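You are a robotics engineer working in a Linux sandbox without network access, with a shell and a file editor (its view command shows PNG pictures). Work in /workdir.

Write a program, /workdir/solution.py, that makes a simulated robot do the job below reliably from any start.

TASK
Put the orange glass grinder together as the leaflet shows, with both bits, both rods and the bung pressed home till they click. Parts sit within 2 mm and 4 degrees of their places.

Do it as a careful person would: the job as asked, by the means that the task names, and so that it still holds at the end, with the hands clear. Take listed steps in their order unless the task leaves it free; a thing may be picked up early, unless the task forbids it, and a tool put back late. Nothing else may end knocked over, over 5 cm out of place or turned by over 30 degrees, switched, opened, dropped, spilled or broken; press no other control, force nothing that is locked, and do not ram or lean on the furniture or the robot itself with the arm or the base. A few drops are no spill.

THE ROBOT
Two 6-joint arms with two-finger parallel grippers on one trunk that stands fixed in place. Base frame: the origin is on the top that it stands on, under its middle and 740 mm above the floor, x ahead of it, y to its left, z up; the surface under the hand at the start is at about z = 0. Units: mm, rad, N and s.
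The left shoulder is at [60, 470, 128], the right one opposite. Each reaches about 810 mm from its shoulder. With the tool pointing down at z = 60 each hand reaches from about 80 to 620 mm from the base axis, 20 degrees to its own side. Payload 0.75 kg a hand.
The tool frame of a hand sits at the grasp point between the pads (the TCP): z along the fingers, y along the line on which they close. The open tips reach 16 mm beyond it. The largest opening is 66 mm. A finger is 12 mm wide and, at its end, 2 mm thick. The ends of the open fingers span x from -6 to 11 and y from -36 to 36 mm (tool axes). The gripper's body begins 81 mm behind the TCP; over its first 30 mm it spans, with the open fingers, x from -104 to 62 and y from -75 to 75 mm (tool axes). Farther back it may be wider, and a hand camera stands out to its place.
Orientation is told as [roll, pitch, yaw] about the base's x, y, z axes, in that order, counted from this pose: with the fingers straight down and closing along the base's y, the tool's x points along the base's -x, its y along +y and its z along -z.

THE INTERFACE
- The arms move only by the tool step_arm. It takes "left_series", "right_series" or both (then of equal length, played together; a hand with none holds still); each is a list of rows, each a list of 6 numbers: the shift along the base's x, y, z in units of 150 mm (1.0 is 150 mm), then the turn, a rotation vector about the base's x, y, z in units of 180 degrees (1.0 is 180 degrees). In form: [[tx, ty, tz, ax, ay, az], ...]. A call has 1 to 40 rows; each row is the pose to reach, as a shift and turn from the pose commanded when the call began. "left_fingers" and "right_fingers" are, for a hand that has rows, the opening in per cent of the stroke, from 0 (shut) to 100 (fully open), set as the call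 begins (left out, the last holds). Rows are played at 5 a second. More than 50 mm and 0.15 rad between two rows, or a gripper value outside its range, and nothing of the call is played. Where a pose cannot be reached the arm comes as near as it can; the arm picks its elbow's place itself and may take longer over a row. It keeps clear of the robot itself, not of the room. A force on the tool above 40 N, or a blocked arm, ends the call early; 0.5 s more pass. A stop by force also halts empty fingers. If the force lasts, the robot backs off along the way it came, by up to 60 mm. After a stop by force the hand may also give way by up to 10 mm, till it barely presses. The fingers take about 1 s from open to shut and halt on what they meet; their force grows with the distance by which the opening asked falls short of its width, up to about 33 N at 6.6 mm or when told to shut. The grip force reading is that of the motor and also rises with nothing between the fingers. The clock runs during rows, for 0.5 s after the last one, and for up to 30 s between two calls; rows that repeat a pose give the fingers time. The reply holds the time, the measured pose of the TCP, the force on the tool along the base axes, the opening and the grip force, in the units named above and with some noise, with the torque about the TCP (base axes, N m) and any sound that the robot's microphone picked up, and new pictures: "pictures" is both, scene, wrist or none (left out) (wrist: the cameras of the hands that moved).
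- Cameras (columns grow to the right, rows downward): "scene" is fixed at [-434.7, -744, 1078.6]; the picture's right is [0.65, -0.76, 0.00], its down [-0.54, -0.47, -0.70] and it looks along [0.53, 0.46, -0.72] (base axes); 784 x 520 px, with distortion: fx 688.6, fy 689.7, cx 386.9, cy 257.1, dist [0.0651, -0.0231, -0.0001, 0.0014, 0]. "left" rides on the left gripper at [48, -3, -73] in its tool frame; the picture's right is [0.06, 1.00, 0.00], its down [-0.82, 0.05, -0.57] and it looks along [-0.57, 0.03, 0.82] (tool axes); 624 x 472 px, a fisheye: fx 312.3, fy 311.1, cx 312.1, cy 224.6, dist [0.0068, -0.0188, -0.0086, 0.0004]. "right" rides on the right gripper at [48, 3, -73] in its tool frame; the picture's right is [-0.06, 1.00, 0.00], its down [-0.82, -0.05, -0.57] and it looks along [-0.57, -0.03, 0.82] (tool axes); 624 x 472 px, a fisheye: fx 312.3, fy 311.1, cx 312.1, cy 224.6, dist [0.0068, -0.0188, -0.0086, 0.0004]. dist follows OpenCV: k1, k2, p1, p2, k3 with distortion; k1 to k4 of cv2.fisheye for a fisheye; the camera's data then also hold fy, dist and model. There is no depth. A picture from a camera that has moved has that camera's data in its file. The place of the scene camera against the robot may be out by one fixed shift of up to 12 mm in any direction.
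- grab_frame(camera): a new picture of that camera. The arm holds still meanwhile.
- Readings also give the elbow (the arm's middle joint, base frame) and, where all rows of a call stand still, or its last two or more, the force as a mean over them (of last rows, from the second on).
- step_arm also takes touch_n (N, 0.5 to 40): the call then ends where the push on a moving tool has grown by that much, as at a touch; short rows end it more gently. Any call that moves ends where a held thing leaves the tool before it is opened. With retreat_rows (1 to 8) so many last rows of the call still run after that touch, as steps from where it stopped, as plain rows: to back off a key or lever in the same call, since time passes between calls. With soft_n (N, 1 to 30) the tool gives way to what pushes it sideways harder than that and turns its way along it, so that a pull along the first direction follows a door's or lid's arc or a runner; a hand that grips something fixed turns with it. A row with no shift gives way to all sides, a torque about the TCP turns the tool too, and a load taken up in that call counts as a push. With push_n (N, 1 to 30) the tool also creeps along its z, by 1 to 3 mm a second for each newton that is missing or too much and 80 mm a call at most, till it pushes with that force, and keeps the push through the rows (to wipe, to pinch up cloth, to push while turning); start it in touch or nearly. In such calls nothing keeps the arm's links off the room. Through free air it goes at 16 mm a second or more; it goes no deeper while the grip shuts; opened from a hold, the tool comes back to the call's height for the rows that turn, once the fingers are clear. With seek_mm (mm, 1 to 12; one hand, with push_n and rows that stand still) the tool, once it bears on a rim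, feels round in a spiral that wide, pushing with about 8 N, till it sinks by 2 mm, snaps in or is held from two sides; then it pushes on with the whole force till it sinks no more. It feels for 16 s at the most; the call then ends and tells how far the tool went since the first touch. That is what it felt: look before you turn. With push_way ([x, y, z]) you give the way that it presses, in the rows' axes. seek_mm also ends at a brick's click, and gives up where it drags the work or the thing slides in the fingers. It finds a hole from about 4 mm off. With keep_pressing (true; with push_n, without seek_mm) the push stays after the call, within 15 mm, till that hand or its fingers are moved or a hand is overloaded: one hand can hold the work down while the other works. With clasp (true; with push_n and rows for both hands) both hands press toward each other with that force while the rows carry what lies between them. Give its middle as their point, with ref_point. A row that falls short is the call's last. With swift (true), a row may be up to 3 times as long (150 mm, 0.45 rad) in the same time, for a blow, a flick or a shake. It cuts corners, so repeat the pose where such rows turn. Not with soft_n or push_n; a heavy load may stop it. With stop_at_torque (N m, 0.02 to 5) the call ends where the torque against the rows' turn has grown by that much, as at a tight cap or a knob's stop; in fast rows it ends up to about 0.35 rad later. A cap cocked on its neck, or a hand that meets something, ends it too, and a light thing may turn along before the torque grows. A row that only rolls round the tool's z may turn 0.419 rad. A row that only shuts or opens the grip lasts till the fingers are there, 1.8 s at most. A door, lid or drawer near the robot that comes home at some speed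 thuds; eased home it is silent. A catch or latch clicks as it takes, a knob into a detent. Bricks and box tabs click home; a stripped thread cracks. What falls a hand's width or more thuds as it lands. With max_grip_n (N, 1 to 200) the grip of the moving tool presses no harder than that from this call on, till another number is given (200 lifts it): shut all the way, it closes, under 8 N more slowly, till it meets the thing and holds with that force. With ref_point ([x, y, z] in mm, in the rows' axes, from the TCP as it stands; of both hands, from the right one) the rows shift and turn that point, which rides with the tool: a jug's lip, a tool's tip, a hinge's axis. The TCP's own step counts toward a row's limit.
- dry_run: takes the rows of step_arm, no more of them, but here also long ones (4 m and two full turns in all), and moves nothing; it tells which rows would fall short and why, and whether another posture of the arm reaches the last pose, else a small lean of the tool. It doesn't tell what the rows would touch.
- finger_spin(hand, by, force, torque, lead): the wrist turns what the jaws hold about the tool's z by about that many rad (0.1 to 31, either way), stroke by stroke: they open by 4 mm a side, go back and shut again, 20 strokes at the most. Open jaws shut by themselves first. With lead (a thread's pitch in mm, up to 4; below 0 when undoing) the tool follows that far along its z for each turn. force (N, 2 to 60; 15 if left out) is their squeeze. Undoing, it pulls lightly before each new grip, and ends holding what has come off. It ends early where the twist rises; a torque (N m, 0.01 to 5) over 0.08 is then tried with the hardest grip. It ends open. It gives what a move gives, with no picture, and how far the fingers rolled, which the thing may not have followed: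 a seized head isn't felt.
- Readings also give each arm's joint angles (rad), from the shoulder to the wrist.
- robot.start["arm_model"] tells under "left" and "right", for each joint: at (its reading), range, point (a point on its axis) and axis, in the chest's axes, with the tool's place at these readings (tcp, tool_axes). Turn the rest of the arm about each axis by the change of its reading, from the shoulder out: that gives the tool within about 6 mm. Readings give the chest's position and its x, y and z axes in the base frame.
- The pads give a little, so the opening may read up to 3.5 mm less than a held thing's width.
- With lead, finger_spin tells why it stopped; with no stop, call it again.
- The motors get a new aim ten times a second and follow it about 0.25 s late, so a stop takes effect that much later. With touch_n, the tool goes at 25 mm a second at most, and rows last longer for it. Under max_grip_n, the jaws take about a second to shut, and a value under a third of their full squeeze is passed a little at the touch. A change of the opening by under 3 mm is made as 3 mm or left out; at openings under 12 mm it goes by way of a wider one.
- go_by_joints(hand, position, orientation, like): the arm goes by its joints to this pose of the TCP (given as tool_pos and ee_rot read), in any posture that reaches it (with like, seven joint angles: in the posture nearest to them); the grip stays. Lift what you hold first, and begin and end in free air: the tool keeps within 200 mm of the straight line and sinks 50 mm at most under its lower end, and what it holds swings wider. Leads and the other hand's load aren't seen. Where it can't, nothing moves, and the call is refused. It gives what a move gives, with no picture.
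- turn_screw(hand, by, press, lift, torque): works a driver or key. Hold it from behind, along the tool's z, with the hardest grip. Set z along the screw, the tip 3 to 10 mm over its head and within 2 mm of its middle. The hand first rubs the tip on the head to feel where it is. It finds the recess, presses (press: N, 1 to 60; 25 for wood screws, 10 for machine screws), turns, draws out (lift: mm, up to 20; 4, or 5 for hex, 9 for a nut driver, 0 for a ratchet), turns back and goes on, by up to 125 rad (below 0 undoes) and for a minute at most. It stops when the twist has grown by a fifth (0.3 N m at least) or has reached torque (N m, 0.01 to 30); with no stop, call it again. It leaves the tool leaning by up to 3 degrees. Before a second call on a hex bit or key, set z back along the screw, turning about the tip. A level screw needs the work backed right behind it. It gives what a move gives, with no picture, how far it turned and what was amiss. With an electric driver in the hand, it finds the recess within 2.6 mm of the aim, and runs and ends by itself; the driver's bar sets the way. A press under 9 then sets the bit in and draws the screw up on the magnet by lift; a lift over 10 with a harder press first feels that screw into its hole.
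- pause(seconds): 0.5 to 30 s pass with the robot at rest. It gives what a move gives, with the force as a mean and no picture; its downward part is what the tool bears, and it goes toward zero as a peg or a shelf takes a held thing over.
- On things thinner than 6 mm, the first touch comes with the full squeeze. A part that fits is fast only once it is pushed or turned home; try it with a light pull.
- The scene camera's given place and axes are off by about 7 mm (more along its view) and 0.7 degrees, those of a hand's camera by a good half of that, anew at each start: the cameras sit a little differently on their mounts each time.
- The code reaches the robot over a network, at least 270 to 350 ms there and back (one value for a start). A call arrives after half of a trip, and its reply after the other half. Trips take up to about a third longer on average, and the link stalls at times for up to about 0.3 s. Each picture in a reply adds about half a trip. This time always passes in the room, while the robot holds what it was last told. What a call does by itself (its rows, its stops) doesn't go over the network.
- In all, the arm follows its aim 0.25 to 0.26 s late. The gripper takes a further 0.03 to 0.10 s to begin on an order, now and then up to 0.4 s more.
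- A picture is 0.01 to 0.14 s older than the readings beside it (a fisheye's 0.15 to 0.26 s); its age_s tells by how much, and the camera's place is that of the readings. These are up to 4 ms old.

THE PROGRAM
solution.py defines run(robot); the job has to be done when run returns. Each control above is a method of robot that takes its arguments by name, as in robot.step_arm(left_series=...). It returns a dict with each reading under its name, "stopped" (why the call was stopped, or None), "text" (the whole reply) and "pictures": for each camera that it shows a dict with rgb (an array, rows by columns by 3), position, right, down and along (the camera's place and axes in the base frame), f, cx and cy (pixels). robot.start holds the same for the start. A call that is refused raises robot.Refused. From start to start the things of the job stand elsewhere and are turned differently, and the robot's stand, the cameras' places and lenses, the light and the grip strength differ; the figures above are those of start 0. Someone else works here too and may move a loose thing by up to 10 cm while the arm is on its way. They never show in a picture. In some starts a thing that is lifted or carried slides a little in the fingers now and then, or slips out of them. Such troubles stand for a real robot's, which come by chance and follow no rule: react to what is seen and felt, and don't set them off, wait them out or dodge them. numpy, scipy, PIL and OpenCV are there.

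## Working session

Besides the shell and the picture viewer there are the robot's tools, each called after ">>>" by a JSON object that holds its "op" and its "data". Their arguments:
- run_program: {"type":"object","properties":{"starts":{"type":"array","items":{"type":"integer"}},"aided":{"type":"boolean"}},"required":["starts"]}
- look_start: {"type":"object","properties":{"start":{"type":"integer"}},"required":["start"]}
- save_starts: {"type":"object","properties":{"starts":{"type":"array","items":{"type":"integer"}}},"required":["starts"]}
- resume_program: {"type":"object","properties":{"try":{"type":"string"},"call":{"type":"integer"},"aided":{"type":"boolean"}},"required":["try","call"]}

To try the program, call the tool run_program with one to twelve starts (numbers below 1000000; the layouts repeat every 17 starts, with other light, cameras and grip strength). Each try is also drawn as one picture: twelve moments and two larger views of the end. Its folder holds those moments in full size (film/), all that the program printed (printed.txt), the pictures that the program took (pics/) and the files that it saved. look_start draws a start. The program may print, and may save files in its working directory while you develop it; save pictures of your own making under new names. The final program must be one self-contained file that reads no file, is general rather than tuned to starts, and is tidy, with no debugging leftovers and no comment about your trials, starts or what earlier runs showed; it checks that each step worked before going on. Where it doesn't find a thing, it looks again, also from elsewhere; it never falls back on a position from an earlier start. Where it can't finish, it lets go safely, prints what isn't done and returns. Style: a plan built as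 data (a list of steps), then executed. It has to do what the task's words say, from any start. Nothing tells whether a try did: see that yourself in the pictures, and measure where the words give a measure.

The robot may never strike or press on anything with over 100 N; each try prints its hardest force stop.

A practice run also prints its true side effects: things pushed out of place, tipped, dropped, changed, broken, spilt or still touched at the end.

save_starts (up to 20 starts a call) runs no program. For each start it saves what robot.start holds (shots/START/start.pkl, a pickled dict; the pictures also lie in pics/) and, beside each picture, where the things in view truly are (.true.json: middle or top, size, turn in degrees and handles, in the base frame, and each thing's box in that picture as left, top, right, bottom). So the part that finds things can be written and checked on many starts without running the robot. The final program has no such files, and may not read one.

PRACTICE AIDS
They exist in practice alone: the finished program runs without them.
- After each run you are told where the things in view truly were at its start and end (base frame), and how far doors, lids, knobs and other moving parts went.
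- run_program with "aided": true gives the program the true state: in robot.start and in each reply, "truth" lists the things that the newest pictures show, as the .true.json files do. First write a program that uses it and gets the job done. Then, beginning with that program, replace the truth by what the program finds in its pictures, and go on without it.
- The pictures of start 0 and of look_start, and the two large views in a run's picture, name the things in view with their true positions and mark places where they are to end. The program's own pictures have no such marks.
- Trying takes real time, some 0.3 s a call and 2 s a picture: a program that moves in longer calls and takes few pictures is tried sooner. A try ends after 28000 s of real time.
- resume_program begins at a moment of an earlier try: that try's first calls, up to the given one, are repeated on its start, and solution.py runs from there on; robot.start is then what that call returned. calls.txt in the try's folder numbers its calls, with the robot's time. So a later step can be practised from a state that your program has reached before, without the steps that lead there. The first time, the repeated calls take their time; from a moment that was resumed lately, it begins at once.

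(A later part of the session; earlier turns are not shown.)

```bash
cd /workdir/dev && cat p15_parts.py p20_picture.py p30_hand.py
```

```text
# ------------------------------------------------------------------ the things of the job

TOP, STAND_TOP = 72.0, 18.0  # heights of the motor base's top and of the stand
LEDGE, PLATE = 18.5, 6.6  # height of the pan's ledges, thickness of the grid
SHAFT, SOCKET_X, SOCKET_Y = (0, 5), 60, 78


def base_shape():
    s = Shape(4.0)
    s.box((-84.7, 84.7), (-94.8, 94.8), (5, TOP), "orange", foot=0.3)
    for k in (1, -1):
        s.box((k * 69, k * 75.8), (-30, 0), (TOP, TOP + 5.9), "orange", foot=0.5)
        s.box((-15, 15), (k * 69 - 15, k * 75.8 - 15), (TOP, TOP + 5.9), "orange", foot=0.5)
        s.hole(k * SOCKET_X, SOCKET_Y, 5.65, TOP)
    s.post(*SHAFT, 5.95, (TOP, TOP + 21.5), "steel", foot=0.5)
    s.post(*SHAFT, 4, (TOP, TOP + 52.5), "steel", trust=0.3, side=1)
    return s


def pan_shape():
    s = Shape(3.0)
    s.box((-67.9, 67.9), (-67.9, 67.9), (0, 3.6), "black", trust=0, foot=0.3)
    for k in (1, -1):
        s.box((k * 65.15, k * 67.9), (-67.9, 67.9), (0, 25.3), "black")
        s.box((-67.9, 67.9), (k * 65.15, k * 67.9), (0, 25.3), "black")
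        s.box((k * 59.3, k * 65.15), (-65.15, 65.15), (3.6, LEDGE), "black", foot=0.5)
        s.line((-65, k * 65.15, 3.6), (65, k * 65.15, 3.6), 0.5)
    s.post(0, 20, 9.4, (3.6, 16), "black", foot=0.5)
    s.hole(0, 20, 7.1, 16)
    return s


def grid_shape():
    s = Shape(3.0)
    s.box((-64.2, 64.2), (-64.2, 9.4), (0, PLATE), "white", foot=0.3)
    s.box((-64.2, 64.2), (44.6, 64.2), (0, PLATE), "white", foot=0.3)
    for k in (1, -1):
        s.box((k * 10.6, k * 64.2), (9.4, 30.4), (0, PLATE), "white", foot=0.3)
        s.box((k * 13.6, k * 64.2), (30.4, 44.6), (0, PLATE), "white", foot=0.3)
        s.box((k * 59.6, k * 62.8), (-44.8, 44.8), (PLATE, 22.5), "white")
    s.hole(36, -40, 5.95, PLATE)
    for i, j in itertools.product(range(-6, 7), repeat=2):
        if not (abs(i) <= 1 <= j <= 5 or abs(i) == 2 and 3 <= j <= 5 or 3 <= i <= 5 and -5 <= j <= -4):
            s.spot(9 * i, 9 * j, PLATE + 0.18, 2.95, 0.5)
    return s


def sponge_shape():
    s = Shape(1.5)
    s.box((-12, 12), (-5.2, 5.2), (0, 46), "yellow", trust=0.5, foot=0.5)
    s.box((-13, 13), (-6.5, 6.5), (1.5, 44.5), "yellow", foot=1)
    return s


def bung_shape():
    s = Shape(1.5)
    s.post(0, 0, 4.2, (0, 1.2), "red", trust=0, foot=0.3)
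    s.post(0, 0, 5.4, (1.2, 7), "red", trust=0, foot=0.5, side=0.5)
    s.post(0, 0, 11, (7, 17.4), "red", foot=1)
    s.post(0, 0, 9.7, (17.4, 19), "red", trust=0.5, side=0)
    return s


def large_bit_shape():
    s = Shape(1.5)
    s.post(0, 0, 9.45, (0, 2), "olive", trust=0.3, foot=1, side=1)
    s.post(0, 0, 9.45, (2, 16.8), "grit")
    s.post(0, 0, 9.45, (16.8, 21.98), "olive", trust=0, side=1)
    s.hole(0, 0, 9.45, 21.98, "brass")
    s.hole(0, 0, 4.3, 22)
    return s


def small_bit_shape():
    s = Shape(1.5)
    s.post(0, 0, 7.05, (0, 14), "olive", trust=0, foot=1, side=1)
    s.hole(0, 0, 7.05, 14, "brass")
    s.post(0, 0, 2.9, (15.9, 28.6), "grit", foot=0.5)
    return s


def rod_shape():
    s = Shape(1.5)
    s.post(0, 0, 5, (1.5, 14), "steel", trust=0, foot=0.3, side=1)
    s.post(0, 0, 3.5, (0, 1.5), "steel", trust=0, foot=0.3)
    s.post(0, 0, 7.95, (14, 24), "black", foot=1)
    s.post(0, 0, 4.97, (24, 71.5), "steel", trust=0, foot=0.5, side=1)
    s.post(0, 0, 3.3, (71.5, 75), "steel", trust=0.5, side=0)
    return s


def shield_shape():
    s = Shape(2.0)
    for k in (1, -1):
        s.post(k * SOCKET_X, 0, 8.8, (0, 32), "black", foot=1)
        s.hole(k * SOCKET_X, 0, 5.6, 32, trust=0.3)
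    s.box((-51.9, 51.9), (-2.5, 2.5), (95, 102), "black", foot=1)
    s.panes.append(np.array([-52, -2, 0, 52, 2, 96]))
    return s


def stand_shape(*load):
    s = Shape(3.0)
    for shape, shift in load:
        s.take_in(shape, shift)
    s.box((-169.6, 169.6), (-29.8, 29.8), (0, STAND_TOP - 0.4), "wood", foot=0.3)
    for x in (40, 90, 140):
        s.hole(x, 0, 5.9, STAND_TOP - 0.3)
    for x in (-140, -20):
        s.post(x, 0, 4.5, (STAND_TOP, 32), "wood", trust=0.3)
    return s


def leaflet_shape():
    """The sheet and its prop, in the axes of the leaning sheet."""
    s = Shape(8.0)
    s.box((-210, 210), (-0.5, 0), (0, 297), "white", trust=0)
    s.line((-210, -0.5, 0), (210, -0.5, 0))
    for x in (-210, 210):
        s.line((x, -0.5, 0), (x, -0.5, 110))
    s.box((71.5, 132), (-0.6, -0.5), (10.5, 77.5), "orange", trust=1, foot=1)
    s.box((78, 126), (-0.7, -0.6), (14, 62), "grey", trust=0)
    s.panes.append(np.array([-210, 0, -90, 210, 170, 297]))
    return s


def fixed_shape():
    """The robot's mast and the feet of its arms."""
    s = Shape(50)
    s.post(0, 0, 60, (0, 70), "black", trust=0)
    s.post(0, 0, 40, (0, 1000), "black", trust=0)
    for side in (1, -1):
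        s.post(60, side * 470, 115, (0, 30), "black", trust=0)
        s.post(60, side * 470, 70, (0, 165), "black", trust=0)
    return s


def resting(shape, axis, angle):
    """The pose in which the shape lies on a level top when tipped by that many degrees."""
    R = turn(axis * angle * DEG)
    return frame((0, 0, -min(shape.points @ R[2])), R)


class Kind:
    """What is known of a thing: its shape, its telling colours, how often it repeats round its
    axis (0 if round), and the ways in which it can lie besides standing upright."""

    def __init__(self, shape, colours, repeats, tipped=(), upright=np.eye(4)):
        self.shape, self.colours, self.repeats = shape, colours, repeats
        self.rests = [upright] + [resting(shape, axis, angle) for axis, angle in tipped]
        self.middle, self.size = np.mean(shape.bounds, 0), np.ptp(shape.bounds, axis=0)


YELLOWS = ["yellow", "brass", "olive"]
ROD = Kind(rod_shape(), ["steel", "black"], 0, [(EX, 93.5)])
KINDS = {
    "base": Kind(base_shape(), ["orange"], 1),
    "stand": Kind(stand_shape(), ["wood"], 1),
    "pan": Kind(pan_shape(), ["black"], 1),
    "grid": Kind(grid_shape(), ["white"], 1),
    "leaflet": Kind(leaflet_shape(), ["white"], 1, upright=frame((0, 0, 10), turn(-31 * DEG * EX))),
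    "shield": Kind(shield_shape(), ["black"], 2, [(EX, 94)]),
    "sponge": Kind(sponge_shape(), YELLOWS, 2, [(EX, 90), (EY, 90)]),
    "large bit": Kind(large_bit_shape(), YELLOWS, 0, [(EX, 90), (EX, 180)]),
    "small bit": Kind(small_bit_shape(), YELLOWS, 0, [(EX, 90)]),
    "bung": Kind(bung_shape(), ["red"], 0, [(EX, 46), (EX, 90), (EX, 180)]),
    "first rod": ROD,
    "second rod": ROD,
}
ON_STAND = {"first rod": (90, 0, 4), "second rod": (40, 0, 4), "shield": (-80, 0, STAND_TOP)}
LOADED_STAND = stand_shape(*[(KINDS[name].shape, shift) for name, shift in ON_STAND.items()])
FIXED = fixed_shape()

# ------------------------------------------------------------------ pictures


class Picture:
    """One camera picture with its lens; `clear` marks the pixels that show the room."""

    def __init__(self, data, gain=1.0):
        self.rgb = (np.asarray(data["rgb"]) * np.float32(gain)).astype(np.float32)
        self.maps = {}
        self.focal = np.array([data["f"], data.get("fy", data["f"])])
        self.centre = np.array([data["cx"], data["cy"]])
        self.dist = np.array(data.get("dist", [0, 0, 0, 0, 0]), float)
        self.fisheye = data.get("model") == "fisheye"
        axes = np.array([data["right"], data["down"], data["along"]], float).T
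        self.read = frame(data["position"], Rotation.from_matrix(axes).as_matrix())
        rows, columns = self.rgb.shape[:2]
        self.clear = np.zeros((rows, columns), np.uint8)
        self.clear[3:-3, 3:-3] = 1
        if self.fisheye:
            v, u = np.mgrid[:rows, :columns]
            self.clear[np.hypot(u - self.centre[0], v - self.centre[1]) > 0.98 * self.focal[0]] = 0

    def bend(self, t):
        k, s = self.dist, t * t
        if self.fisheye:
            return t * (1 + s * (k[0] + s * (k[1] + s * (k[2] + s * k[3]))))
        return t * (1 + s * (k[0] + s * k[1]))

    def project(self, P):
        r = np.maximum(np.hypot(P[..., 0], P[..., 1]), 1e-9)
        t = np.minimum(np.arctan2(r, P[..., 2]), 1.5 if self.fisheye else 0.9)
        return P[..., :2] * (self.bend(t if self.fisheye else np.tan(t)) / r)[..., None] * self.focal + self.centre

    def rays(self, pixels):
        m = (np.asarray(pixels, float) - self.centre) / self.focal
        r = np.maximum(np.linalg.norm(m, axis=-1, keepdims=True), 1e-9)
        t = np.minimum(r, 1.4)
        for _ in range(6):
            t = np.minimum(t + r - self.bend(t), 1.5)
        t = t if self.fisheye else np.arctan(t)
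        return np.concatenate([m / r * np.sin(t), np.cos(t)], -1)

    def cells(self, pixels):
        rows, columns = self.clear.shape
        return np.clip(pixels[..., 1] + 0.5, 0, rows - 1).astype(int), np.clip(pixels[..., 0] + 0.5, 0, columns - 1).astype(int)

    def shows(self, pixels):
        return self.clear[self.cells(pixels)] > 0

    def likeness(self, colour):
        """How much each pixel looks like that colour, from 0 to 1."""
        if colour not in self.maps:
            *rgb, darkest, lightest, play = COLOURS[colour]
            seen = cv2.GaussianBlur(self.rgb, (3, 3), 0.7)
            level = np.clip(seen @ np.ones(3, np.float32) / sum(rgb), darkest, lightest)
            miss = np.log((seen + DARK) / (level[..., None] * np.float32(rgb) + DARK))
            redder, yellower = 1 / 0.15 / play, 1 / 0.2 / play
            miss = np.square(miss @ np.float32([[redder, 0, 2], [-redder, yellower, 2], [0, -yellower, 2]])) @ np.ones(3, np.float32)
            self.maps[colour] = 1 / (1 + miss ** 2)
        return self.maps[colour]

    def colours(self, pixels):
        pixels = pixels.astype(np.float32)
        return cv2.remap(self.rgb, pixels[..., 0], pixels[..., 1], cv2.INTER_CUBIC, borderMode=cv2.BORDER_REPLICATE)


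class Outline:
    """The edges of a body that a picture should show, and the edges found near them."""

    WEIGH = np.eye(3) - 0.4 / 3

    def __init__(self, picture, shape, T, others, up):
        self.picture = picture
        points, tangents, inward, trust = shape.samples(inverse(T)[:3, 3])
        P = apply(T, points)
        pixels = picture.project(P)
        along = (picture.project(P + 0.1 * tangents @ T[:3, :3].T) - pixels) / 0.1
        normals = unit(along) @ np.array([[0, 1], [-1, 0]])
        index = np.flatnonzero((trust > 0) & picture.shows(pixels))
        bodies = [(shape, T)] + others
        depth = cast_all(bodies, unit(P[index]), 0.2)[0]
        index = index[depth > np.linalg.norm(P[index], axis=1) - 0.3]
        sides = []
        for sign in (-1, 1):
            t, normal, colour = cast_all(bodies, picture.rays(pixels[index] + sign * 1.3 * normals[index]))
            shade = np.where(np.isinf(t), 0, np.log(0.6 + 0.4 * np.clip(normal @ up, -0.3, 1)))
            sides.append((np.minimum(t, 1e4), TONES[colour] + shade[:, None]))
        change = sides[1][1] - sides[0][1]
        into = picture.project(P[index] + inward[index] @ T[:3, :3].T) - pixels[index]
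        into = np.sum(into * normals[index], 1)
        printed = np.any(inward[index] != 0, axis=1)
        change[printed] = np.outer(np.sign(into[printed]), TONES[NAMES.index("grey")] - TONES[NAMES.index("white")])
        change = change @ self.WEIGH
        size = np.linalg.norm(change, axis=1)
        apart = np.abs(sides[1][0] - sides[0][0]) > 0.03 * sides[0][0]
        keep = np.where(printed, np.abs(into) > 0.6, (size > 0.08) | apart)
        self.index = index = index[keep]
        self.points, self.normals, self.pixels = points[index], normals[index], pixels[index]
        self.way = unit(change[keep]) * (size[keep] > 0.08)[:, None]
        self.size = size[keep]
        length = np.linalg.norm(along[index], axis=1) * min(shape.pitch, 3.0)
        self.weight = trust[index] * np.minimum(1, length / 4) * np.clip(self.size / 0.4, 0.3, 1)
        self.slopes = self.derivative(T)

    def derivative(self, T):
        """Pixels that each point moves across its edge for a nudge of the body."""
        P = apply(T, self.points)
        moves = [self.picture.project(P + 0.05 * T[:3, k]) - self.picture.project(P - 0.05 * T[:3, k]) for k in range(3)]
        shift = np.stack([np.sum(m * self.normals, 1) for m in moves], 1) / 0.1
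        return np.c_[shift, np.cross(self.points, shift)]

    def search(self, reach, count=4):
        """Keeps the best edges within reach pixels of each point: their offsets and strengths."""
        steps = np.arange(-np.ceil(reach) - 3, np.ceil(reach) + 3.1, 0.5)
        spots = self.pixels[:, None] + steps[:, None] * self.normals[:, None]
        along = (self.normals @ np.array([[0, -1], [1, 0]]))[:, None]
        profile = sum(self.picture.colours(spots + k * along) for k in (-1.1, 0, 1.1)) / 3
        slope = gaussian_filter1d(profile, 1.3, axis=1, order=1) * 2
        level = np.maximum(gaussian_filter1d(profile, 4, axis=1), 0) + DARK
        relative = (slope / level) @ self.WEIGH
        signed = np.einsum("nsc,nc->ns", relative, self.way)
        whole = np.linalg.norm(relative, axis=2)
        strength = np.maximum(signed, 0) / np.maximum(whole, 1e-6)
        strength = np.where(self.size[:, None] > 0.08, 0.25 + 0.75 * strength ** 2, 0.6)
        strength *= whole ** 2 / (whole ** 2 + (0.025 + 0.04 * self.size[:, None]) ** 2)
        sharp = np.linalg.norm(gaussian_filter1d((np.maximum(profile, 0) / 100) ** 2, 1.3, axis=1, order=1), axis=2)
        a, b, c = sharp[:, :-2], sharp[:, 1:-1], sharp[:, 2:]
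        peak = (b > a) & (b >= c) & self.picture.shows(spots[:, 1:-1]) & (np.abs(steps[1:-1]) <= reach)
        where = steps[1:-1] + 0.25 * (a - c) / np.minimum(a - 2 * b + c, -1e-9)
        strength = strength[:, 1:-1] * peak
        best = np.argsort(-strength, axis=1)[:, :count]
        self.found = np.take_along_axis(where, best, 1)
        self.strength = np.take_along_axis(strength, best, 1)

    def match(self, moved, sigma):
        """For points moved by so many pixels: the gap to the best edge, and how well it agrees."""
        gaps = self.found - moved[..., None]
        merit = self.strength * np.exp(-0.5 * (gaps / sigma) ** 2)
        best = merit.argmax(-1)[..., None]
        return np.take_along_axis(gaps, best, -1)[..., 0], np.take_along_axis(merit, best, -1)[..., 0]


class Fit:
    """A body's pose in the camera, fitted to a picture from a guess with that covariance.

    `info` and `pull` are the normal equations of the picture alone, for a nudge of `pose`;
    `score` is the share of the expected edges that was found, `support` their amount.
    """

    NOISE = 0.55

    def __init__(self, picture, shape, guess, covariance, others=(), up=-EZ, slack=None, seed=0):
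        self.pose, self.score, self.support = guess, 0.0, 0.0
        self.info, self.pull = np.zeros((6, 6)), np.zeros(6)
        prior = np.linalg.inv(covariance)
        for stage, sigma in enumerate((1.6, 1.1, 0.7, 0.6)):
            self.outline = o = Outline(picture, shape, self.pose, list(others), up)
            if o.weight.sum() < 4:
                self.score = self.support = 0.0
                return
            d = np.zeros(6)
            if stage == 0:
                if slack:
                    covariance = np.linalg.inv(prior + o.slopes.T @ o.slopes / (len(o.slopes) * slack ** 2) * 3)
                doubt = np.sqrt(np.percentile(np.einsum("ni,ij,nj->n", o.slopes, covariance, o.slopes), 85))
                o.search(np.clip(3 * doubt, 4, 45), 4 if doubt < 4 else 7)
                d = self.explore(o, covariance, doubt, np.random.default_rng(seed))
            else:
                o.search(6 if stage == 1 else 3, 3)
            gone = offset(guess, self.pose)
            for _ in range(6):
                gap, merit = o.match(o.slopes @ d, sigma)
                weighted = o.slopes.T * (o.weight * merit / self.NOISE ** 2)
                self.info, self.pull = weighted @ o.slopes, weighted @ gap
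                step = np.linalg.solve(self.info + prior, self.pull - prior @ (gone + d))
                d, self.pull = d + step, self.pull - self.info @ step
            self.pose = nudge(self.pose, d)
        self.gap, self.merit = o.match(o.slopes @ d, 0.9)
        self.support = float(o.weight @ self.merit)
        self.score = self.support / o.weight.sum()

    @staticmethod
    def explore(o, covariance, doubt, rng):
        """The best nudge among many drawn from the covariance and then drawn closer together."""
        if doubt < 0.8:
            return np.zeros(6)
        pick = rng.permutation(len(o.weight))[:260]
        slopes, weight = o.slopes[pick], o.weight[pick] / o.weight[pick].sum()
        grid = np.arange(-60, 60.1, 0.5)
        gaps = o.found[pick, None] - grid[:, None]
        root = np.linalg.cholesky(covariance)
        draws = 1.3 * rng.standard_normal((2500 if doubt > 2.5 else 500, 6))
        draws[0] = 0
        sigma, scatter = max(1.5, 0.3 * doubt), 0.5
        for stage in range(7):
            table = np.max(o.strength[pick, None] * np.exp(-0.5 * (gaps / sigma) ** 2), axis=2)
            cells = np.clip(np.rint(draws @ (slopes @ root).T * 2 + 120), 0, 240).astype(int)
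            value = table[np.arange(len(pick)), cells] @ weight - 0.002 * np.sum(draws ** 2, 1)
            best = draws[np.argsort(-value)[:max(4, 40 >> stage // 2)]]
            draws = np.vstack([best, np.repeat(best, 800 // len(best), 0)])
            draws[len(best):] += scatter * rng.standard_normal((len(draws) - len(best), 6)) * rng.random((len(draws) - len(best), 1))
            sigma, scatter = max(1.1, 0.75 * sigma), 0.7 * scatter
        return root @ best[0]



class Patch:
    """Points on a body with their colours, and points just beside it that should lack these colours."""

    SPOTS = np.sin(np.random.default_rng(0).uniform(-1.9, 1.9, (420, 3)))

    def __init__(self, picture, shape, T, others=()):
        self.picture, self.pose = picture, T
        low, high = shape.bounds
        rim = np.clip(0.05 * max(high - low), 2.5, 12)
        rays = unit(apply(T, (low + high) / 2 + self.SPOTS * ((high - low) / 2 + rim)))
        depth, _, colour = cast_all([(shape, T)], rays)
        beside = np.isinf(depth)
        depth = np.where(beside, cast_all([(shape, T)], rays, -rim)[0], depth)
        behind, _, backdrop = cast_all(others, rays)
        self.own = [NAMES[i] for i in np.unique(colour[~beside]) if np.mean(colour[~beside] == i) > 0.12]
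        keep = np.isfinite(depth) & (depth < behind + rim * beside)
        keep &= ~beside | ~np.isin(backdrop, [NAMES.index(c) for c in self.own])
        self.share = np.sum(keep & ~beside) / max(1, np.sum(~beside))
        self.points = apply(inverse(T), rays[keep] * depth[keep, None])
        self.colour = np.where(beside, -1, colour)[keep]
        self.colour[(self.points[:, 2] > 130) & beside[keep]] = -2

    def judge(self, nudges):
        """For each nudge: its merit, how well the colours agree, and the share of the body in view."""
        R = self.pose[:3, :3] @ Rotation.from_rotvec(nudges[:, 3:]).as_matrix()
        P = self.points @ R.transpose(0, 2, 1) + apply(self.pose, nudges[:, :3])[:, None]
        v, u = self.picture.cells(self.picture.project(P.astype(np.float32)))
        shown, fits = self.picture.clear[v, u], np.zeros(u.shape)
        inside, beside = self.colour >= 0, self.colour == -1
        for i in np.unique(self.colour[inside]):
            fits[:, self.colour == i] = self.picture.likeness(NAMES[i])[v[:, self.colour == i], u[:, self.colour == i]]
        for colour in self.own:
            fits[:, beside] = np.maximum(fits[:, beside], self.picture.likeness(colour)[v[:, beside], u[:, beside]])
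        good, bad = (fits * shown) @ inside, (fits * shown) @ beside
        merit = (good - 0.45 * (shown @ inside.astype(float))) / (1 + inside.sum()) - 0.5 * bad / (1 + beside.sum())
        agreement = good / (1 + shown @ inside.astype(float)) * (1 - bad / (1 + shown @ beside.astype(float)))
        return merit, agreement, self.share * (shown @ inside.astype(float)) / (1 + inside.sum())

    def rate(self):
        return [float(v[0]) for v in self.judge(np.zeros((1, 6)))]

    def search(self, covariance, rounds=6):
        """The pose of most merit among many drawn from the covariance and then drawn closer together."""
        rng, root = np.random.default_rng(0), np.linalg.cholesky(covariance)
        draws, scatter = 1.3 * rng.standard_normal((300, 6)), 0.6
        draws[0] = 0
        for _ in range(rounds):
            value = self.judge(draws @ root.T)[0] - 0.002 * np.sum(draws ** 2, 1)
            best = draws[np.argsort(-value)[:6]]
            draws = np.vstack([best, np.repeat(best, 18, 0) + scatter * rng.standard_normal((108, 6)) * rng.random((108, 1))])
            scatter *= 0.65
        return nudge(self.pose, root @ best[0])

# ------------------------------------------------------------------ the hand as its camera sees it

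PAD = frame((2.5, 0, 11))  # the spot between the pads that takes hold of a thing, in the tool
# Corners of a finger in tool axes, y counted from the pad: tip (two), back, far edge, knuckle, root.
TIP_NEAR, TIP_FAR, BACK, FAR = (8.04, 0.24, 17.05), (-2.0, -0.2, 15.86), (15.86, 20.33, -25), (-25.55, 6.46, -48)
KNUCKLE = [(17.5, 26, -35), (28, 24, -48), (25.5, 27, -55), (17, 30, -73), (10, 30, -90), (-35, 6, -85), (-29, 7, -56)]


def finger_points(corners, side, opening):
    return (np.array(corners, float) + [0, opening / 2, 0]) * [1, side, 1]


def finger_shape(opening):
    shape = Shape(1.0)
    for side in (1, -1):
        for a, b, start, end, n, inward in ((TIP_NEAR, TIP_FAR, 0.2, 0.8, 5, side * EY), (TIP_NEAR, BACK, 0.08, 0.8, 30, -EX),
                                            (TIP_FAR, FAR, 0.04, 0.85, 40, side * EY)):
            a, b = finger_points([a, b], side, opening)
            shape.edge(a + np.outer(np.linspace(start, end, n), b - a), unit(b - a), 1.0, inward)
    return shape


def camera_mount(pictures, side, opening):
    """Where the camera truly sits on the tool, from where its pictures show the fingers."""
    axes = [[0.06 * side, -0.8167, -0.574], [0.9982, 0.049 * side, 0.0344 * side], [0, -0.575, 0.8181]]
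    drawn = frame((47.6, -3 * side, -73.1), Rotation.from_matrix(axes).as_matrix())
    fits = [Fit(picture, finger_shape(opening), inverse(drawn), spread(3, 3, 5, 0.25, 0.25, 0.25), seed=seed)
            for picture in pictures for seed in range(3)]
    return inverse(max(fits, key=lambda fit: fit.score).pose)


def mask_fingers(picture, mount, opening):
    """Takes the fingers and the gripper's body out of the picture's clear area."""
    covered = np.zeros_like(picture.clear)
    for side in (1, -1):
        corners = finger_points([FAR, TIP_FAR, TIP_NEAR, BACK] + KNUCKLE + [FAR], side, opening)
        path = np.concatenate([np.linspace(a, b, 8) for a, b in zip(corners, corners[1:])])
        cv2.fillPoly(covered, [np.rint(picture.project(apply(inverse(mount), path))).astype(np.int32)], 1)
    covered[425:] = 1
    picture.clear[cv2.dilate(covered, cv2.getStructuringElement(cv2.MORPH_ELLIPSE, (7, 7))) > 0] = 0
```

```bash
cd /workdir/dev && cat p40_arm.py p50_belief.py
```

```text
# ------------------------------------------------------------------ the arms

UPPER_ARM, FOREARM, HAND = np.array([59.55, 0, 300.0]), 300.0, 199.75
TOOL_AXES = np.array([[0, 0, 1], [0, 1, 0], [-1, 0, 0.0]])
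LOW = np.array([-3.05, -1.81, -1.33, -3.05, 0.0, -3.05])
HIGH = np.array([3.05, 1.22, 1.53, 3.05, 2.19, 3.05])
MM_PER_RAD = np.array([450, 500, 400, 200, 200, 100.0])
PLAY = np.array([3, 17, 8, 4.5, 4, 4]) * 1e-3
DOWN = np.diag([-1.0, 1, -1])


def about(axis, angles):
    """Rotation matrices about the x, y or z axis (0, 1, 2) for an array of angles."""
    R = np.zeros(np.shape(angles) + (3, 3))
    i, j = (axis + 1) % 3, (axis + 2) % 3
    R[..., axis, axis] = 1
    R[..., i, i] = R[..., j, j] = np.cos(angles)
    R[..., j, i] = np.sin(angles)
    R[..., i, j] = -np.sin(angles)
    return R


def links(q):
    """Elbow, wrist and tool frame, counted from the shoulder, for one or many sets of joint angles."""
    upper = about(2, q[..., 0]) @ about(1, q[..., 1])
    lower = upper @ about(1, q[..., 2])
    hand = lower @ about(0, q[..., 3]) @ about(1, q[..., 4]) @ about(0, q[..., 5])
    elbow = upper @ UPPER_ARM
    wrist = elbow + FOREARM * lower[..., 0]
    T = np.zeros(q.shape[:-1] + (4, 4))
    T[..., :3, :3], T[..., :3, 3], T[..., 3, 3] = hand @ TOOL_AXES, wrist + HAND * hand[..., 0], 1
    return elbow, wrist, T


def forward(q):
    return links(q)[2]


def backward(T):
    """Joint angles for tool frames counted from the shoulder; out of reach, the arm is stretched."""
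    wrist = T[..., :3, 3] - HAND * T[..., :3, 2]
    far, upper = np.linalg.norm(wrist, axis=-1), np.linalg.norm(UPPER_ARM)
    rise = np.arcsin(wrist[..., 2] / far)
    at_shoulder = np.arccos(np.clip((upper ** 2 + far ** 2 - FOREARM ** 2) / (2 * upper * far), -1, 1))
    at_wrist = np.arccos(np.clip((FOREARM ** 2 + far ** 2 - upper ** 2) / (2 * FOREARM * far), -1, 1))
    waist = np.arctan2(wrist[..., 1], wrist[..., 0])
    shoulder = np.arctan2(UPPER_ARM[2], UPPER_ARM[0]) - rise - at_shoulder
    R = about(1, rise - at_wrist) @ about(2, -waist) @ T[..., :3, :3] @ TOOL_AXES.T
    return np.stack([waist, shoulder, at_wrist - rise - shoulder, np.arctan2(R[..., 1, 0], -R[..., 2, 0]),
                     np.arccos(np.clip(R[..., 0, 0], -1, 1)), np.arctan2(R[..., 0, 1], R[..., 0, 2])], -1)


def jacobian(q):
    """The nudge of the tool for a turn of each joint."""
    T = inverse(forward(q)) @ forward(q + 1e-6 * np.eye(6))
    return np.c_[T[:, :3, 3], T[:, 2, 1], T[:, 0, 2], T[:, 1, 0]].T / 1e-6


def over(waist, reach, height, lean=0):
    """Joint angles with the tool at that reach and height, leaning outward by so many degrees."""
    return backward(frame(rotation=turn(EZ * waist * DEG)) @ frame((reach, 0, height - 128), turn(-EY * lean * DEG) @ DOWN))


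class Arm:
    """One arm in its own joint angles. A joint sticks till its aim leads it by its play."""

    def __init__(self, robot, name):
        self.robot, self.name = robot, name
        self.side = 1 if name == "left" else -1
        self.shoulder = frame(np.add(robot.start["arm_model"][name]["point"][1], robot.start["chest position"]))
        self.play, self.clicks = PLAY.copy(), 0
        self.read(robot.start)
        self.aim = self.joints.copy()

    def read(self, reply):
        self.reply = reply
        rotation = Rotation.from_euler("xyz", reply[self.name + "_ee_rot"]).as_matrix() @ DOWN
        self.joints = backward(inverse(self.shoulder) @ frame(reply[self.name + "_tool_pos"], rotation))
        self.opening = reply[self.name + "_grip_width"]
        self.force = np.array(reply[self.name + "_force"])
        self.clicks += "click" in reply.get("text", "")

    def lead(self, path):
        """Aims that take the joints along the path in spite of their play."""
        aims, anchor, lag = [], self.joints, self.aim - self.joints
        for q in path:
            moved = np.abs(q - anchor) * MM_PER_RAD > 0.12
            lag, anchor = np.where(moved, np.sign(q - anchor) * self.play, lag), np.where(moved, q, anchor)
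            aims.append(anchor + lag)
        return np.array(aims)

    def send(self, aims, opening=None, **options):
        """Plays the aims, with rows put in where they lie too far apart; tells why it stopped early."""
        rows = [self.aim]
        for aim in aims:
            d = offset(forward(rows[-1]), forward(aim))
            n = int(max(np.linalg.norm(d[:3]) / 46, np.linalg.norm(d[3:]) / 0.14)) + 1
            rows += list(np.linspace(rows[-1], aim, n + 1)[1:])
        rows = np.array(rows[1:])
        if opening is not None:
            options[self.name + "_fingers"] = float(np.clip(opening / 0.66, 0, 100))
        while len(rows):
            start, T = forward(self.aim), forward(rows[:40])
            turns = Rotation.from_matrix(T[:, :3, :3] @ start[:3, :3].T).as_rotvec()
            n = int(np.argmax(np.r_[np.linalg.norm(turns, axis=1), 4] > 2.9))
            series = np.c_[(T[:, :3, 3] - start[:3, 3]) / 150, turns / np.pi][:n]
            self.read(self.robot.step_arm(**{self.name + "_series": series.tolist()}, **options))
            self.aim, rows = rows[n - 1], rows[n:]
            astray = "push_n" not in options and np.abs(self.aim - self.joints).max() > 0.16
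            if self.reply["stopped"] or astray:
                self.aim = self.joints.copy()
                return self.reply["stopped"] or "the arm fell short of its way"
        return None

    def follow(self, path, rest=2, **options):
        """Moves through free air along the path of joint angles; short moves teach the play."""
        before, lag, aims = self.joints, self.aim - self.joints, self.lead(path)
        stopped = self.send(np.vstack([aims] + [aims[-1]] * rest), **options)
        if not stopped:
            way = np.sign(aims[-1] - path[-1])
            driven = ((self.joints - before) * way * MM_PER_RAD > 0.3) | (np.abs(self.joints - before) > 0.05)
            driven &= np.abs(aims[-1] - path[-1]) > 0.99 * self.play
            if np.abs(path[-1] - before).max() < 0.03:
                turned = driven & (lag * way < -0.95 * self.play)
                self.play = np.clip(self.play - 0.35 * turned * way * (self.joints - path[-1]), 0.3 * PLAY, 1.6 * PLAY)
            self.aim = self.joints + np.where(driven, way * self.play, np.clip(self.aim - self.joints, -self.play, self.play))
        return stopped


# ------------------------------------------------------------------ where things are

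class Belief:
    """A tree of frames with one joint covariance (a Kalman filter): arms, cameras and things.

    An arm's true tool is its foot, then its joints with their fixed errors, then a small bend
    that changes with posture.
    """

    BEND = spread(0.8, 0.8, 0.8, 0.2, 0.2, 0.2)

    def __init__(self, arms):
        self.pose, self.parent, self.slot, self.P = {}, {}, {}, np.zeros((0, 0))
        self.errors, self.joints = {}, {}
        for arm in arms:
            self.errors[arm.name + " joints"], self.joints[arm.name + " joints"] = np.zeros(6), arm.joints
            self.place(arm.name + " foot", arm.shoulder, None, spread(2, 2, 2, 0.4, 0.4, 0.4))
            self.place(arm.name + " joints", np.eye(4), arm.name + " foot", np.diag(np.square(np.array([1.2, 0.7, 0.7, 3, 1.8, 2]) * DEG)))
            self.place(arm.name, np.eye(4), arm.name + " joints", self.BEND)

    def place(self, name, pose, parent, covariance):
        """Puts a frame at a pose on its parent and forgets what was known of it."""
        if name not in self.slot:
            self.slot[name] = slice(len(self.P), len(self.P) + 6)
            self.P = np.pad(self.P, (0, 6))
        s = self.slot[name]
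        self.pose[name], self.parent[name] = pose, parent
        self.P[s], self.P[:, s] = 0, 0
        self.P[s, s] = covariance

    def things(self):
        return [name for name in KINDS if name in self.pose]

    def rides(self, name, on):
        parent = self.parent[name]
        return parent is not None and (parent == on or self.rides(parent, on))

    def loosen(self, name, covariance, axes=None):
        """Allows for an unseen move; the covariance is in the axes of that pose in the frame."""
        A = np.eye(6) if axes is None else riding(inverse(axes))
        self.P[self.slot[name], self.slot[name]] += A @ covariance @ A.T

    def track(self, arm):
        """Takes over the arm's joint readings."""
        key, s = arm.name + " joints", self.slot[arm.name]
        keep = np.exp(-np.linalg.norm(arm.joints - self.joints[key]) / 1.5)
        self.joints[key] = arm.joints
        self.pose[arm.name] = nudge(np.eye(4), keep * offset(np.eye(4), self.pose[arm.name]))
        self.P[s] *= keep
        self.P[:, s] *= keep
        self.P[s, s] += (1.01 - keep ** 2) * self.BEND

    def chain(self, name):
        if name is None:
            return np.eye(4), np.zeros((6, len(self.P)))
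        T, J = self.chain(self.parent[name])
        step, own = self.pose[name], np.eye(6)
        if name in self.errors:
            q = self.joints[name] + self.errors[name]
            step, own = forward(q), jacobian(q)
        J = riding(step) @ J
        J[:, self.slot[name]] += own
        return T @ step, J

    def relation(self, name, seen_from):
        (A, JA), (B, JB) = self.chain(seen_from), self.chain(name)
        T = inverse(A) @ B
        return T, JB - riding(T) @ JA

    def where(self, name, seen_from=None):
        return self.relation(name, seen_from)[0]

    def doubt(self, name, seen_from=None):
        H = self.relation(name, seen_from)[1]
        return H @ self.P @ H.T

    def hang(self, name, parent):
        """From now on the frame rides on another parent."""
        T, H = self.relation(name, parent)
        F = np.eye(len(self.P))
        F[self.slot[name]] = H
        self.pose[name], self.parent[name], self.P = T, parent, F @ self.P @ F.T

    def observe(self, name, seen_from, pose, info, pull=np.zeros(6), blur=np.zeros((6, 6))):
        """Takes in a measured pose with its normal equations; blur is an error that they leave out."""
        done = np.zeros(len(self.P))
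        for _ in range(2):
            T, H = self.relation(name, seen_from)
            gain = self.P @ H.T @ np.linalg.inv(np.eye(6) + info @ (H @ self.P @ H.T + blur))
            change = gain @ (info @ (offset(T, pose) + H @ done) + pull) - done
            done += change
            for key, s in self.slot.items():
                if key in self.errors:
                    self.errors[key] = self.errors[key] + change[s]
                else:
                    self.pose[key] = nudge(self.pose[key], change[s])
        self.P -= gain @ info @ H @ self.P
        self.P = (self.P + self.P.T) / 2

    def surprise(self, name, seen_from, pose, info, pull, blur):
        """Chi-square of such a measurement against what is believed."""
        T, H = self.relation(name, seen_from)
        noise = np.linalg.inv(info + np.linalg.inv(spread(50, 50, 50, 60, 60, 60)))
        miss = offset(T, pose) + noise @ pull
        return float(miss @ np.linalg.solve(H @ self.P @ H.T + blur + noise, miss))

    def joints_for(self, hand, tools):
        """The joint readings that put the true tool at these poses."""
        return backward(inverse(self.pose[hand + " foot"]) @ tools @ inverse(self.pose[hand])) - self.errors[hand + " joints"]

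    def links_at(self, hand, q):
        """The true elbow, wrist and tool for joint readings."""
        foot = self.pose[hand + " foot"]
        elbow, wrist, T = links(q + self.errors[hand + " joints"])
        return apply(foot, elbow), apply(foot, wrist), foot @ T @ self.pose[hand]
```

```bash
cd /workdir/dev && cat p55_view.py p60_room.py
```

```text
# ------------------------------------------------------------------ finding things in a picture

STILL = spread(0.1, 0.1, 0.15, 0.05, 0.05, 0.05)


class Sight:
    """How a thing expected at some pose, with that covariance, shows in a picture."""

    def __init__(self, view, shape, T, covariance, others):
        picture, self.fit, self.score, self.support = view.picture, None, 0.0, 0.0
        patch = Patch(picture, shape, T, others)
        self.distance = np.linalg.norm(apply(T, np.mean(shape.bounds, 0)))
        reach = np.ptp(shape.bounds, axis=0).max() / 2
        vague = np.sqrt(np.trace(covariance[:3, :3]) + reach ** 2 * np.trace(covariance[3:, 3:])) / self.distance > 0.016
        if vague and len(patch.points) > 30:
            patch = Patch(picture, shape, patch.search(covariance), others)
            patch = Patch(picture, shape, patch.search(covariance / 16, 4), others)
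        _, self.agreement, self.share = patch.rate()
        if self.share > 0.1 and (self.agreement > 0.25 or not vague):
            self.fit = Fit(picture, shape, patch.pose, covariance, others, view.up, 3.0 if vague else None)
            self.score, self.support = self.fit.score, self.fit.support
            _, self.agreement, self.share = Patch(picture, shape, self.fit.pose, others).rate()
        pixels = np.median(np.ptp(shape.bounds, axis=0)) * picture.focal[0] / self.distance
        self.agreement = min(1.0, self.agreement * (1 + 6 / pixels))  # blur dulls the colours of what looks small
        self.worth = self.score * self.agreement
        self.good = self.support > 6 and self.score > 0.38 and self.agreement > 0.4 and self.worth > 0.24


class View:
    """A picture of a hand's camera, held against the belief."""

    def __init__(self, belief, hand, picture):
        self.belief, self.hand, self.picture, self.camera = belief, hand, picture, hand + " camera"
        self.up = belief.where(self.camera)[2, :3]

    def bodies(self, but=()):
        """The known things, as the camera should see them."""
        things = [(KINDS[name].shape, self.belief.where(name, self.camera)) for name in self.belief.things() if name not in but]
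        return things + [(FIXED, inverse(self.belief.where(self.camera)))]

    def shows(self, name):
        """The share of the thing that should be in view."""
        return Patch(self.picture, KINDS[name].shape, self.belief.where(name, self.camera), self.bodies([name])).rate()[2]

    def sight(self, name, slack=0):
        T, covariance = self.belief.where(name, self.camera), self.belief.doubt(name, self.camera)
        return Sight(self, KINDS[name].shape, T, covariance + self.blur(name) + slack, self.bodies([name]))

    def blur(self, name):
        """What a fit is off by, beyond its own noise."""
        kind = KINDS[name]
        far = np.linalg.norm(apply(self.belief.where(name, self.camera), kind.middle)) / 100
        mm, degrees = 0.05 + 0.08 * far, 0.05 + 5 * far / kind.size.max()
        return spread(mm, mm, mm, degrees, degrees, degrees)

    def learn(self, name, sight, limit=60):
        """Takes a sight into the belief, unless it is poor or at odds with it."""
        if not sight.good:
            return False
        measured = (name, self.camera, sight.fit.pose, sight.fit.info, sight.fit.pull, self.blur(name))
        sight.surprise = self.belief.surprise(*measured)
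        if sight.surprise < limit:
            self.belief.observe(*measured)
        return sight.surprise < limit

    def blobs(self, kind, but):
        """Rays to spots of the thing's colours that nothing known accounts for, with the height of what lies under them."""
        picture, eye = self.picture, self.belief.where(self.camera)
        mask = (np.max([picture.likeness(c) for c in kind.colours], 0) > 0.5) & (picture.clear > 0)
        v, u = (2 * i for i in np.nonzero(mask[::2, ::2]))
        rays = picture.rays(np.c_[u, v])
        down = rays @ eye[:3, :3].T
        ground = eye[:3, 3] - down * (eye[2, 3] / np.minimum(down[:, 2:], -1e-3))
        depth, _, colour = cast_all(self.bodies(but), rays, -3.0)
        alike = [NAMES.index(c) for c in kind.colours]
        keep = (np.abs(ground[:, :2] - (300, 0)) < (480, 700)).all(1) & ~np.isin(colour, alike)
        if "leaflet" in self.belief.things() and "leaflet" not in but:
            keep &= np.isinf(cast_all([(KINDS["leaflet"].shape, self.belief.where("leaflet", self.camera))], rays, -6.0)[0])
        mask = np.zeros((mask.shape[0] // 2 + 1, mask.shape[1] // 2 + 1), np.uint8)
        mask[v[keep] // 2, u[keep] // 2] = 1
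        count, labels = cv2.connectedComponents(cv2.dilate(mask, np.ones((3, 3), np.uint8)))
        label, table, found = labels[v // 2, u // 2] * keep, picture.likeness("table")[::2, ::2] > 0.4, []
        for i in np.flatnonzero(np.bincount(label, minlength=count)[1:] > 2) + 1:
            ray, under = unit(rays[label == i].mean(0)), np.median(depth[label == i])
            slope = -(eye[2, :3] @ ray)
            height = max(0, eye[2, 3] - slope * under)
            area = np.sum(label == i) * (2 * (eye[2, 3] - height) / slope / picture.focal[0]) ** 2
            blob = (labels == i).astype(np.uint8)[:table.shape[0], :table.shape[1]]
            ring = (cv2.dilate(blob, np.ones((5, 5), np.uint8)) > blob) & (picture.clear[::2, ::2] > 0)
            ratio = area / np.prod(np.sort(kind.size)[1:])
            if slope > 0.35 and 0.03 < ratio < 4 and (height > 0 or table[ring].sum() > 0.3 * ring.sum()):
                found.append((abs(np.log(ratio / 0.7)), ray, height))
        return [blob[1:] for blob in sorted(found, key=lambda blob: blob[0])[:4]]

    def attempt(self, shape, guess, covariance, but):
        self.belief.place("guess", guess, None, covariance)
        T, doubt = self.belief.where("guess", self.camera), self.belief.doubt("guess", self.camera)
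        sight = Sight(self, shape, T, doubt + STILL, self.bodies(but))
        sight.guess, sight.covariance = guess, covariance
        return sight

    def guesses(self, kind, shape, rest, ray, height, others):
        """Poses in which the thing would rest so with its middle near that ray, the likeliest first."""
        eye, rated = self.belief.where(self.camera), []
        same = kind.repeats if abs(rest[2, 2]) > 0.99 else 1
        for yaw in np.arange(0, 360 / same, 22.5 if kind.size.max() > 100 else 30) if same else [0]:
            T = frame((0, 0, height), turn(EZ * yaw * DEG)) @ rest
            middle, way = apply(T, kind.middle), eye[:3, :3] @ ray
            T = frame(eye[:3, 3] + way * (middle[2] - eye[2, 3]) / way[2] - middle) @ T
            patch = Patch(self.picture, shape, inverse(eye) @ T, others)
            if kind.size.max() < 100 and len(patch.points) > 30:
                patch = Patch(self.picture, shape, patch.search(lying(T, 5, 10), 3), others)
            rated.append((patch.rate()[0], eye @ patch.pose))
        return [T for _, T in sorted(rated, key=lambda pair: -pair[0])]

    def examine(self, name, ray, height, but):
        """The best sight of the thing on that ray; things mostly stand upright."""
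        kind, others, sights = KINDS[name], self.bodies(but), []
        shape = LOADED_STAND if name == "stand" and "shield" not in self.belief.things() else kind.shape
        mm = 0.15 * kind.size.max()
        for rest in kind.rests:
            for T in self.guesses(kind, shape, rest, ray, height, others)[:2]:
                sights.append(self.attempt(shape, T, lying(T, mm, 14, height > 0), but))
                sights[-1].worth *= 1 if rest is kind.rests[0] else 0.9
        best = max(sights, key=lambda sight: sight.worth)
        if best.fit and kind.repeats == 1:
            found = level(self.belief.where(self.camera) @ best.fit.pose, best.guess)
            for quarter in range(1, 4) if kind.size[0] / kind.size[1] < 1.2 else [2]:
                T = found @ frame(rotation=turn(EZ * quarter * np.pi / 2))
                sights.append(self.attempt(shape, T, lying(T, 0.3 * mm, 3, height > 0), but))
        return max(sights, key=lambda sight: sight.worth)

    def leaflet(self):
        """Sights of the leaflet, for which each orange picture on white is taken as its view from above."""
        picture, eye = self.picture, self.belief.where(self.camera)
        paper = cv2.blur(picture.likeness("white") * picture.clear, (51, 51)) > 0.3
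        printed = cv2.blur(picture.likeness("orange") * picture.clear * paper, (9, 9)) > 0.12
        _, _, boxes, _ = cv2.connectedComponentsWithStats(printed.astype(np.uint8))
        T = frame(rotation=turn(-EZ * np.pi / 2)) @ KINDS["leaflet"].rests[0]
        panel, sights = apply(T, (102, 0, 44)), []
        for box in sorted(boxes[1:], key=lambda box: -box[2] * box[3])[:8]:
            way = eye[:3, :3] @ picture.rays(box[:2] + box[2:4] / 2)
            if min(box[2:4]) > 22 and way[2] < -0.3:
                guess = frame(eye[:3, 3] + way * (panel[2] - eye[2, 3]) / way[2] - panel) @ T
                A = riding(frame((-102, 0, -44)))
                sights.append(self.attempt(KINDS["leaflet"].shape, guess, A @ lying(T, 8, 8) @ A.T + spread(1, 1, 1, 1, 0.3, 0.3), ["leaflet"]))
        return [sight for sight in sights if sight.support > 16]

    def find(self, name):
        """Looks all over the picture for the thing, and tells whether it was found."""
        kind, but = KINDS[name], [name] + [n for n in self.belief.things() if self.belief.rides(n, name)]
        sights = self.leaflet() if name == "leaflet" else []
        for ray, height in [] if name == "leaflet" else self.blobs(kind, but):
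            sight = self.examine(name, ray, height, but)
            rivals = [n for n in KINDS if n != name and KINDS[n].colours is kind.colours is YELLOWS]
            if sight.good and all(self.examine(n, ray, height, but).worth < sight.worth for n in rivals):
                sights.append(sight)
        sights = [s for s in sights if s.good and s.worth > 0.28 and s.score > 0.44 and (name == "leaflet" or s.share > 0.6 and s.distance < 620)]
        if not sights:
            return False
        best = max(sights, key=lambda sight: sight.worth)
        T = level(self.belief.where(self.camera) @ best.fit.pose, best.guess)
        self.belief.place(name, T, None, best.covariance + lying(T, 60, 30) - lying(T, 0, 0))
        if name == "stand" and "shield" not in self.belief.things():
            for rider, shift in ON_STAND.items():
                self.belief.place(rider, frame(shift), name, spread(0.6, 0.6, 0.3, 1.5, 1.5, 0.5))
        return self.learn(name, best, np.inf)

    def follow(self, name, least):
        """Learns from the thing if at least that share should be in view, and if it is about where it was."""
        belief = self.belief
        if np.linalg.norm(belief.where(name, self.camera)[:3, 3]) > 550 or self.shows(name) < least:
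            return False
        if self.learn(name, self.sight(name)):
            return True
        if belief.parent[name] is None:
            slack = lying(belief.where(name), 4, 4)
        elif belief.parent[name] == self.hand:
            A = riding(inverse(PAD) @ belief.pose[name])
            slack = A @ spread(3, 0.5, 3, 1.5, 8, 1.5) @ A.T
        else:
            slack = spread(2, 2, 2, 3, 3, 3)
        sight = self.sight(name, slack)
        if not sight.good or sight.score < 0.45:
            return False
        belief.loosen(name, slack)
        return self.learn(name, sight)


def lying(T, mm, degrees, askew=False):
    """Covariance of a thing at T that may be shifted and turned on a level top."""
    A = riding(frame(rotation=T[:3, :3]))
    return A @ (spread(mm, mm, 3, 6, 6, degrees) if askew else spread(mm, mm, 0.2, 0.15, 0.15, degrees)) @ A.T


def level(T, like):
    """The pose nearest to T that rests as `like` does."""
    R = T[:3, :3] @ like[:3, :3].T
    return frame((*T[:2, 3], like[2, 3]), turn(EZ * np.arctan2(R[1, 0] - R[0, 1], R[0, 0] + R[1, 1])) @ like[:3, :3])


# ------------------------------------------------------------------ keeping clear of things

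def hand_spheres(opening):
    """The gripper as spheres (x, y, z, radius) in tool axes, the roomier the farther from the tips."""
    spheres = []
    for z in (15, 11, 6, 0, -7, -15, -25, -37, -50, -66):
        thick = min(2 + 0.4 * (15 - z), 26)
        far, near = max(-2 - 0.37 * (16 - z), -30), min(8 + 0.19 * (16 - z) + 0.35 * max(0, -25 - z), 28)
        for x in np.linspace(far + thick / 2, near - thick / 2, 3):
            spheres += [(x, side * (opening + thick) / 2, z, thick / 2 + 0.03 * (15 - z)) for side in (1, -1)]
    for x, y, z in itertools.product(np.linspace(-88, 46, 7), np.linspace(-59, 59, 6), (-97, -130)):
        spheres.append((x, y, z, 23))
    return np.array(spheres + [(54, 0, -84, 26), (0, 0, -165, 55)])


def body_spheres(shape):
    """A held thing as spheres that fill the box round it."""
    low, high = shape.bounds
    radius = min(high - low) / 2
    axes = [np.linspace(a + radius, b - radius, int(np.ceil((b - a - 2 * radius) / 14)) + 1) for a, b in zip(low, high)]
    return np.array([(*p, radius) for p in itertools.product(*axes)])


class Room:
    """What an arm has to keep clear of: the table, the robot itself, and things as (shape, pose) pairs."""

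    def __init__(self, belief, hand, things, other_arm=np.zeros((0, 4))):
        self.belief, self.hand, self.balls = belief, hand, other_arm
        self.things = [(shape, inverse(T), *shape.bounds) for shape, T in things + [(FIXED, np.eye(4))]]

    def gaps(self, points, radii):
        """The free room round spheres, up to 40 mm."""
        flat, radii = points.reshape(-1, 3), np.broadcast_to(radii, points.shape[:-1]).ravel()
        gaps = np.minimum(flat[:, 2] - radii, 40)
        for shape, back, low, high in self.things:
            local = apply(back, flat)
            near = np.flatnonzero(np.maximum(low - local, local - high).max(1) < gaps + radii)
            gaps[near] = np.minimum(gaps[near], shape.distance(local[near]) - radii[near])
        for ball in self.balls:
            gaps = np.minimum(gaps, np.linalg.norm(flat - ball[:3], axis=1) - ball[3] - radii)
        return gaps.reshape(points.shape[:-1])

    def clearance(self, q, spheres):
        """The least free room round the arm and these spheres on its tool, for each row of joint angles."""
        elbow, wrist, T = self.belief.links_at(self.hand, q)
        forearm = wrist[:, None] + np.linspace(0, 1, 5)[:, None] * (elbow - wrist)[:, None]
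        points = spheres[:, :3] @ T[:, :3, :3].transpose(0, 2, 1) + T[:, None, :3, 3]
        return self.gaps(np.concatenate([points, forearm], 1), np.r_[spheres[:, 3], [55] * 5]).min(1)

    def route(self, start, goal, spheres):
        """A path of joint angles that keeps clear of things, lifting the arm on the way as far as needed."""
        ends = self.clearance(np.array([start, goal]), spheres)
        up = np.array([0, -1, 0, 0, 1, 0.0])
        lifts = sorted(itertools.product((0, 0.08, 0.16, 0.3, 0.5), repeat=2), key=sum)
        detours = [[start + a * up, goal + b * up] for a, b in lifts]
        for reach, height, lean in ((300, 300, 0), (200, 300, 0), (420, 330, 15), (300, 400, 15), (200, 380, 5)):
            high = [np.r_[q[0], over(0, reach, height, lean)[1:5], q[5]] for q in (start, goal)]
            detours += [[start + a * up, *high, goal + a * up] for a in (0, 0.1)]
        best = (-np.inf, None)
        for detour in detours:
            corners = [start, *np.clip(detour, np.minimum(LOW + 0.12, np.minimum(start, goal)),
                                       np.maximum(HIGH - 0.12, np.maximum(start, goal))), goal]
            path = np.vstack([[start]] + [np.linspace(a, b, int(np.linalg.norm((b - a) * MM_PER_RAD) / 14) + 2)[1:]
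                                          for a, b in zip(corners, corners[1:]) if np.any(a != b)])
            gone = np.r_[0, np.cumsum(np.linalg.norm(np.diff(path, axis=0) * MM_PER_RAD, axis=1))]
            wanted = np.minimum(35, np.minimum(ends[0] - 1 + 0.2 * gone, ends[1] - 1 + 0.2 * (gone[-1] - gone)))
            spare = np.min(self.clearance(path, spheres) - wanted)
            if spare > best[0]:
                best = (spare, path)
            if spare >= 0:
                break
        return best[1] if best[0] > -10 else None


def strain(q):
    """How ill postures suit the arm; infinite where it cannot take them."""
    margin = np.minimum(q - LOW, HIGH - q)
    cost = 8 * np.maximum(0, 0.45 - margin[..., 2]) ** 2 + 6 * np.maximum(0, 0.7 - margin[..., 4]) ** 2
    cost += 0.1 * q[..., 3] ** 2 + 0.5 * np.maximum(0, 0.5 - margin[..., 5])
    return np.where((margin > [0.1, 0.1, 0.2, 0.6, 0.08, 0.15]).all(-1) & (q[..., 4] > 0.25), cost, np.inf)


def paced(path, pace=42):
    """Rows along a path, so many mm apart, eased in and out."""
    steps = np.abs(np.diff(path, axis=0))
    steps = np.maximum(np.linalg.norm(steps * MM_PER_RAD, axis=1), steps[:, 3:].max(1) * 330)
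    gone = np.r_[0, np.cumsum(steps + 1e-9)]
    speeds = np.ones(int(gone[-1] / pace) + 3)
    speeds[0], speeds[-2:] = 0.5, (0.6, 0.25)
    marks = np.cumsum(speeds) / speeds.sum() * gone[-1]
    return np.stack([np.interp(marks, gone, column) for column in path.T], 1)
```

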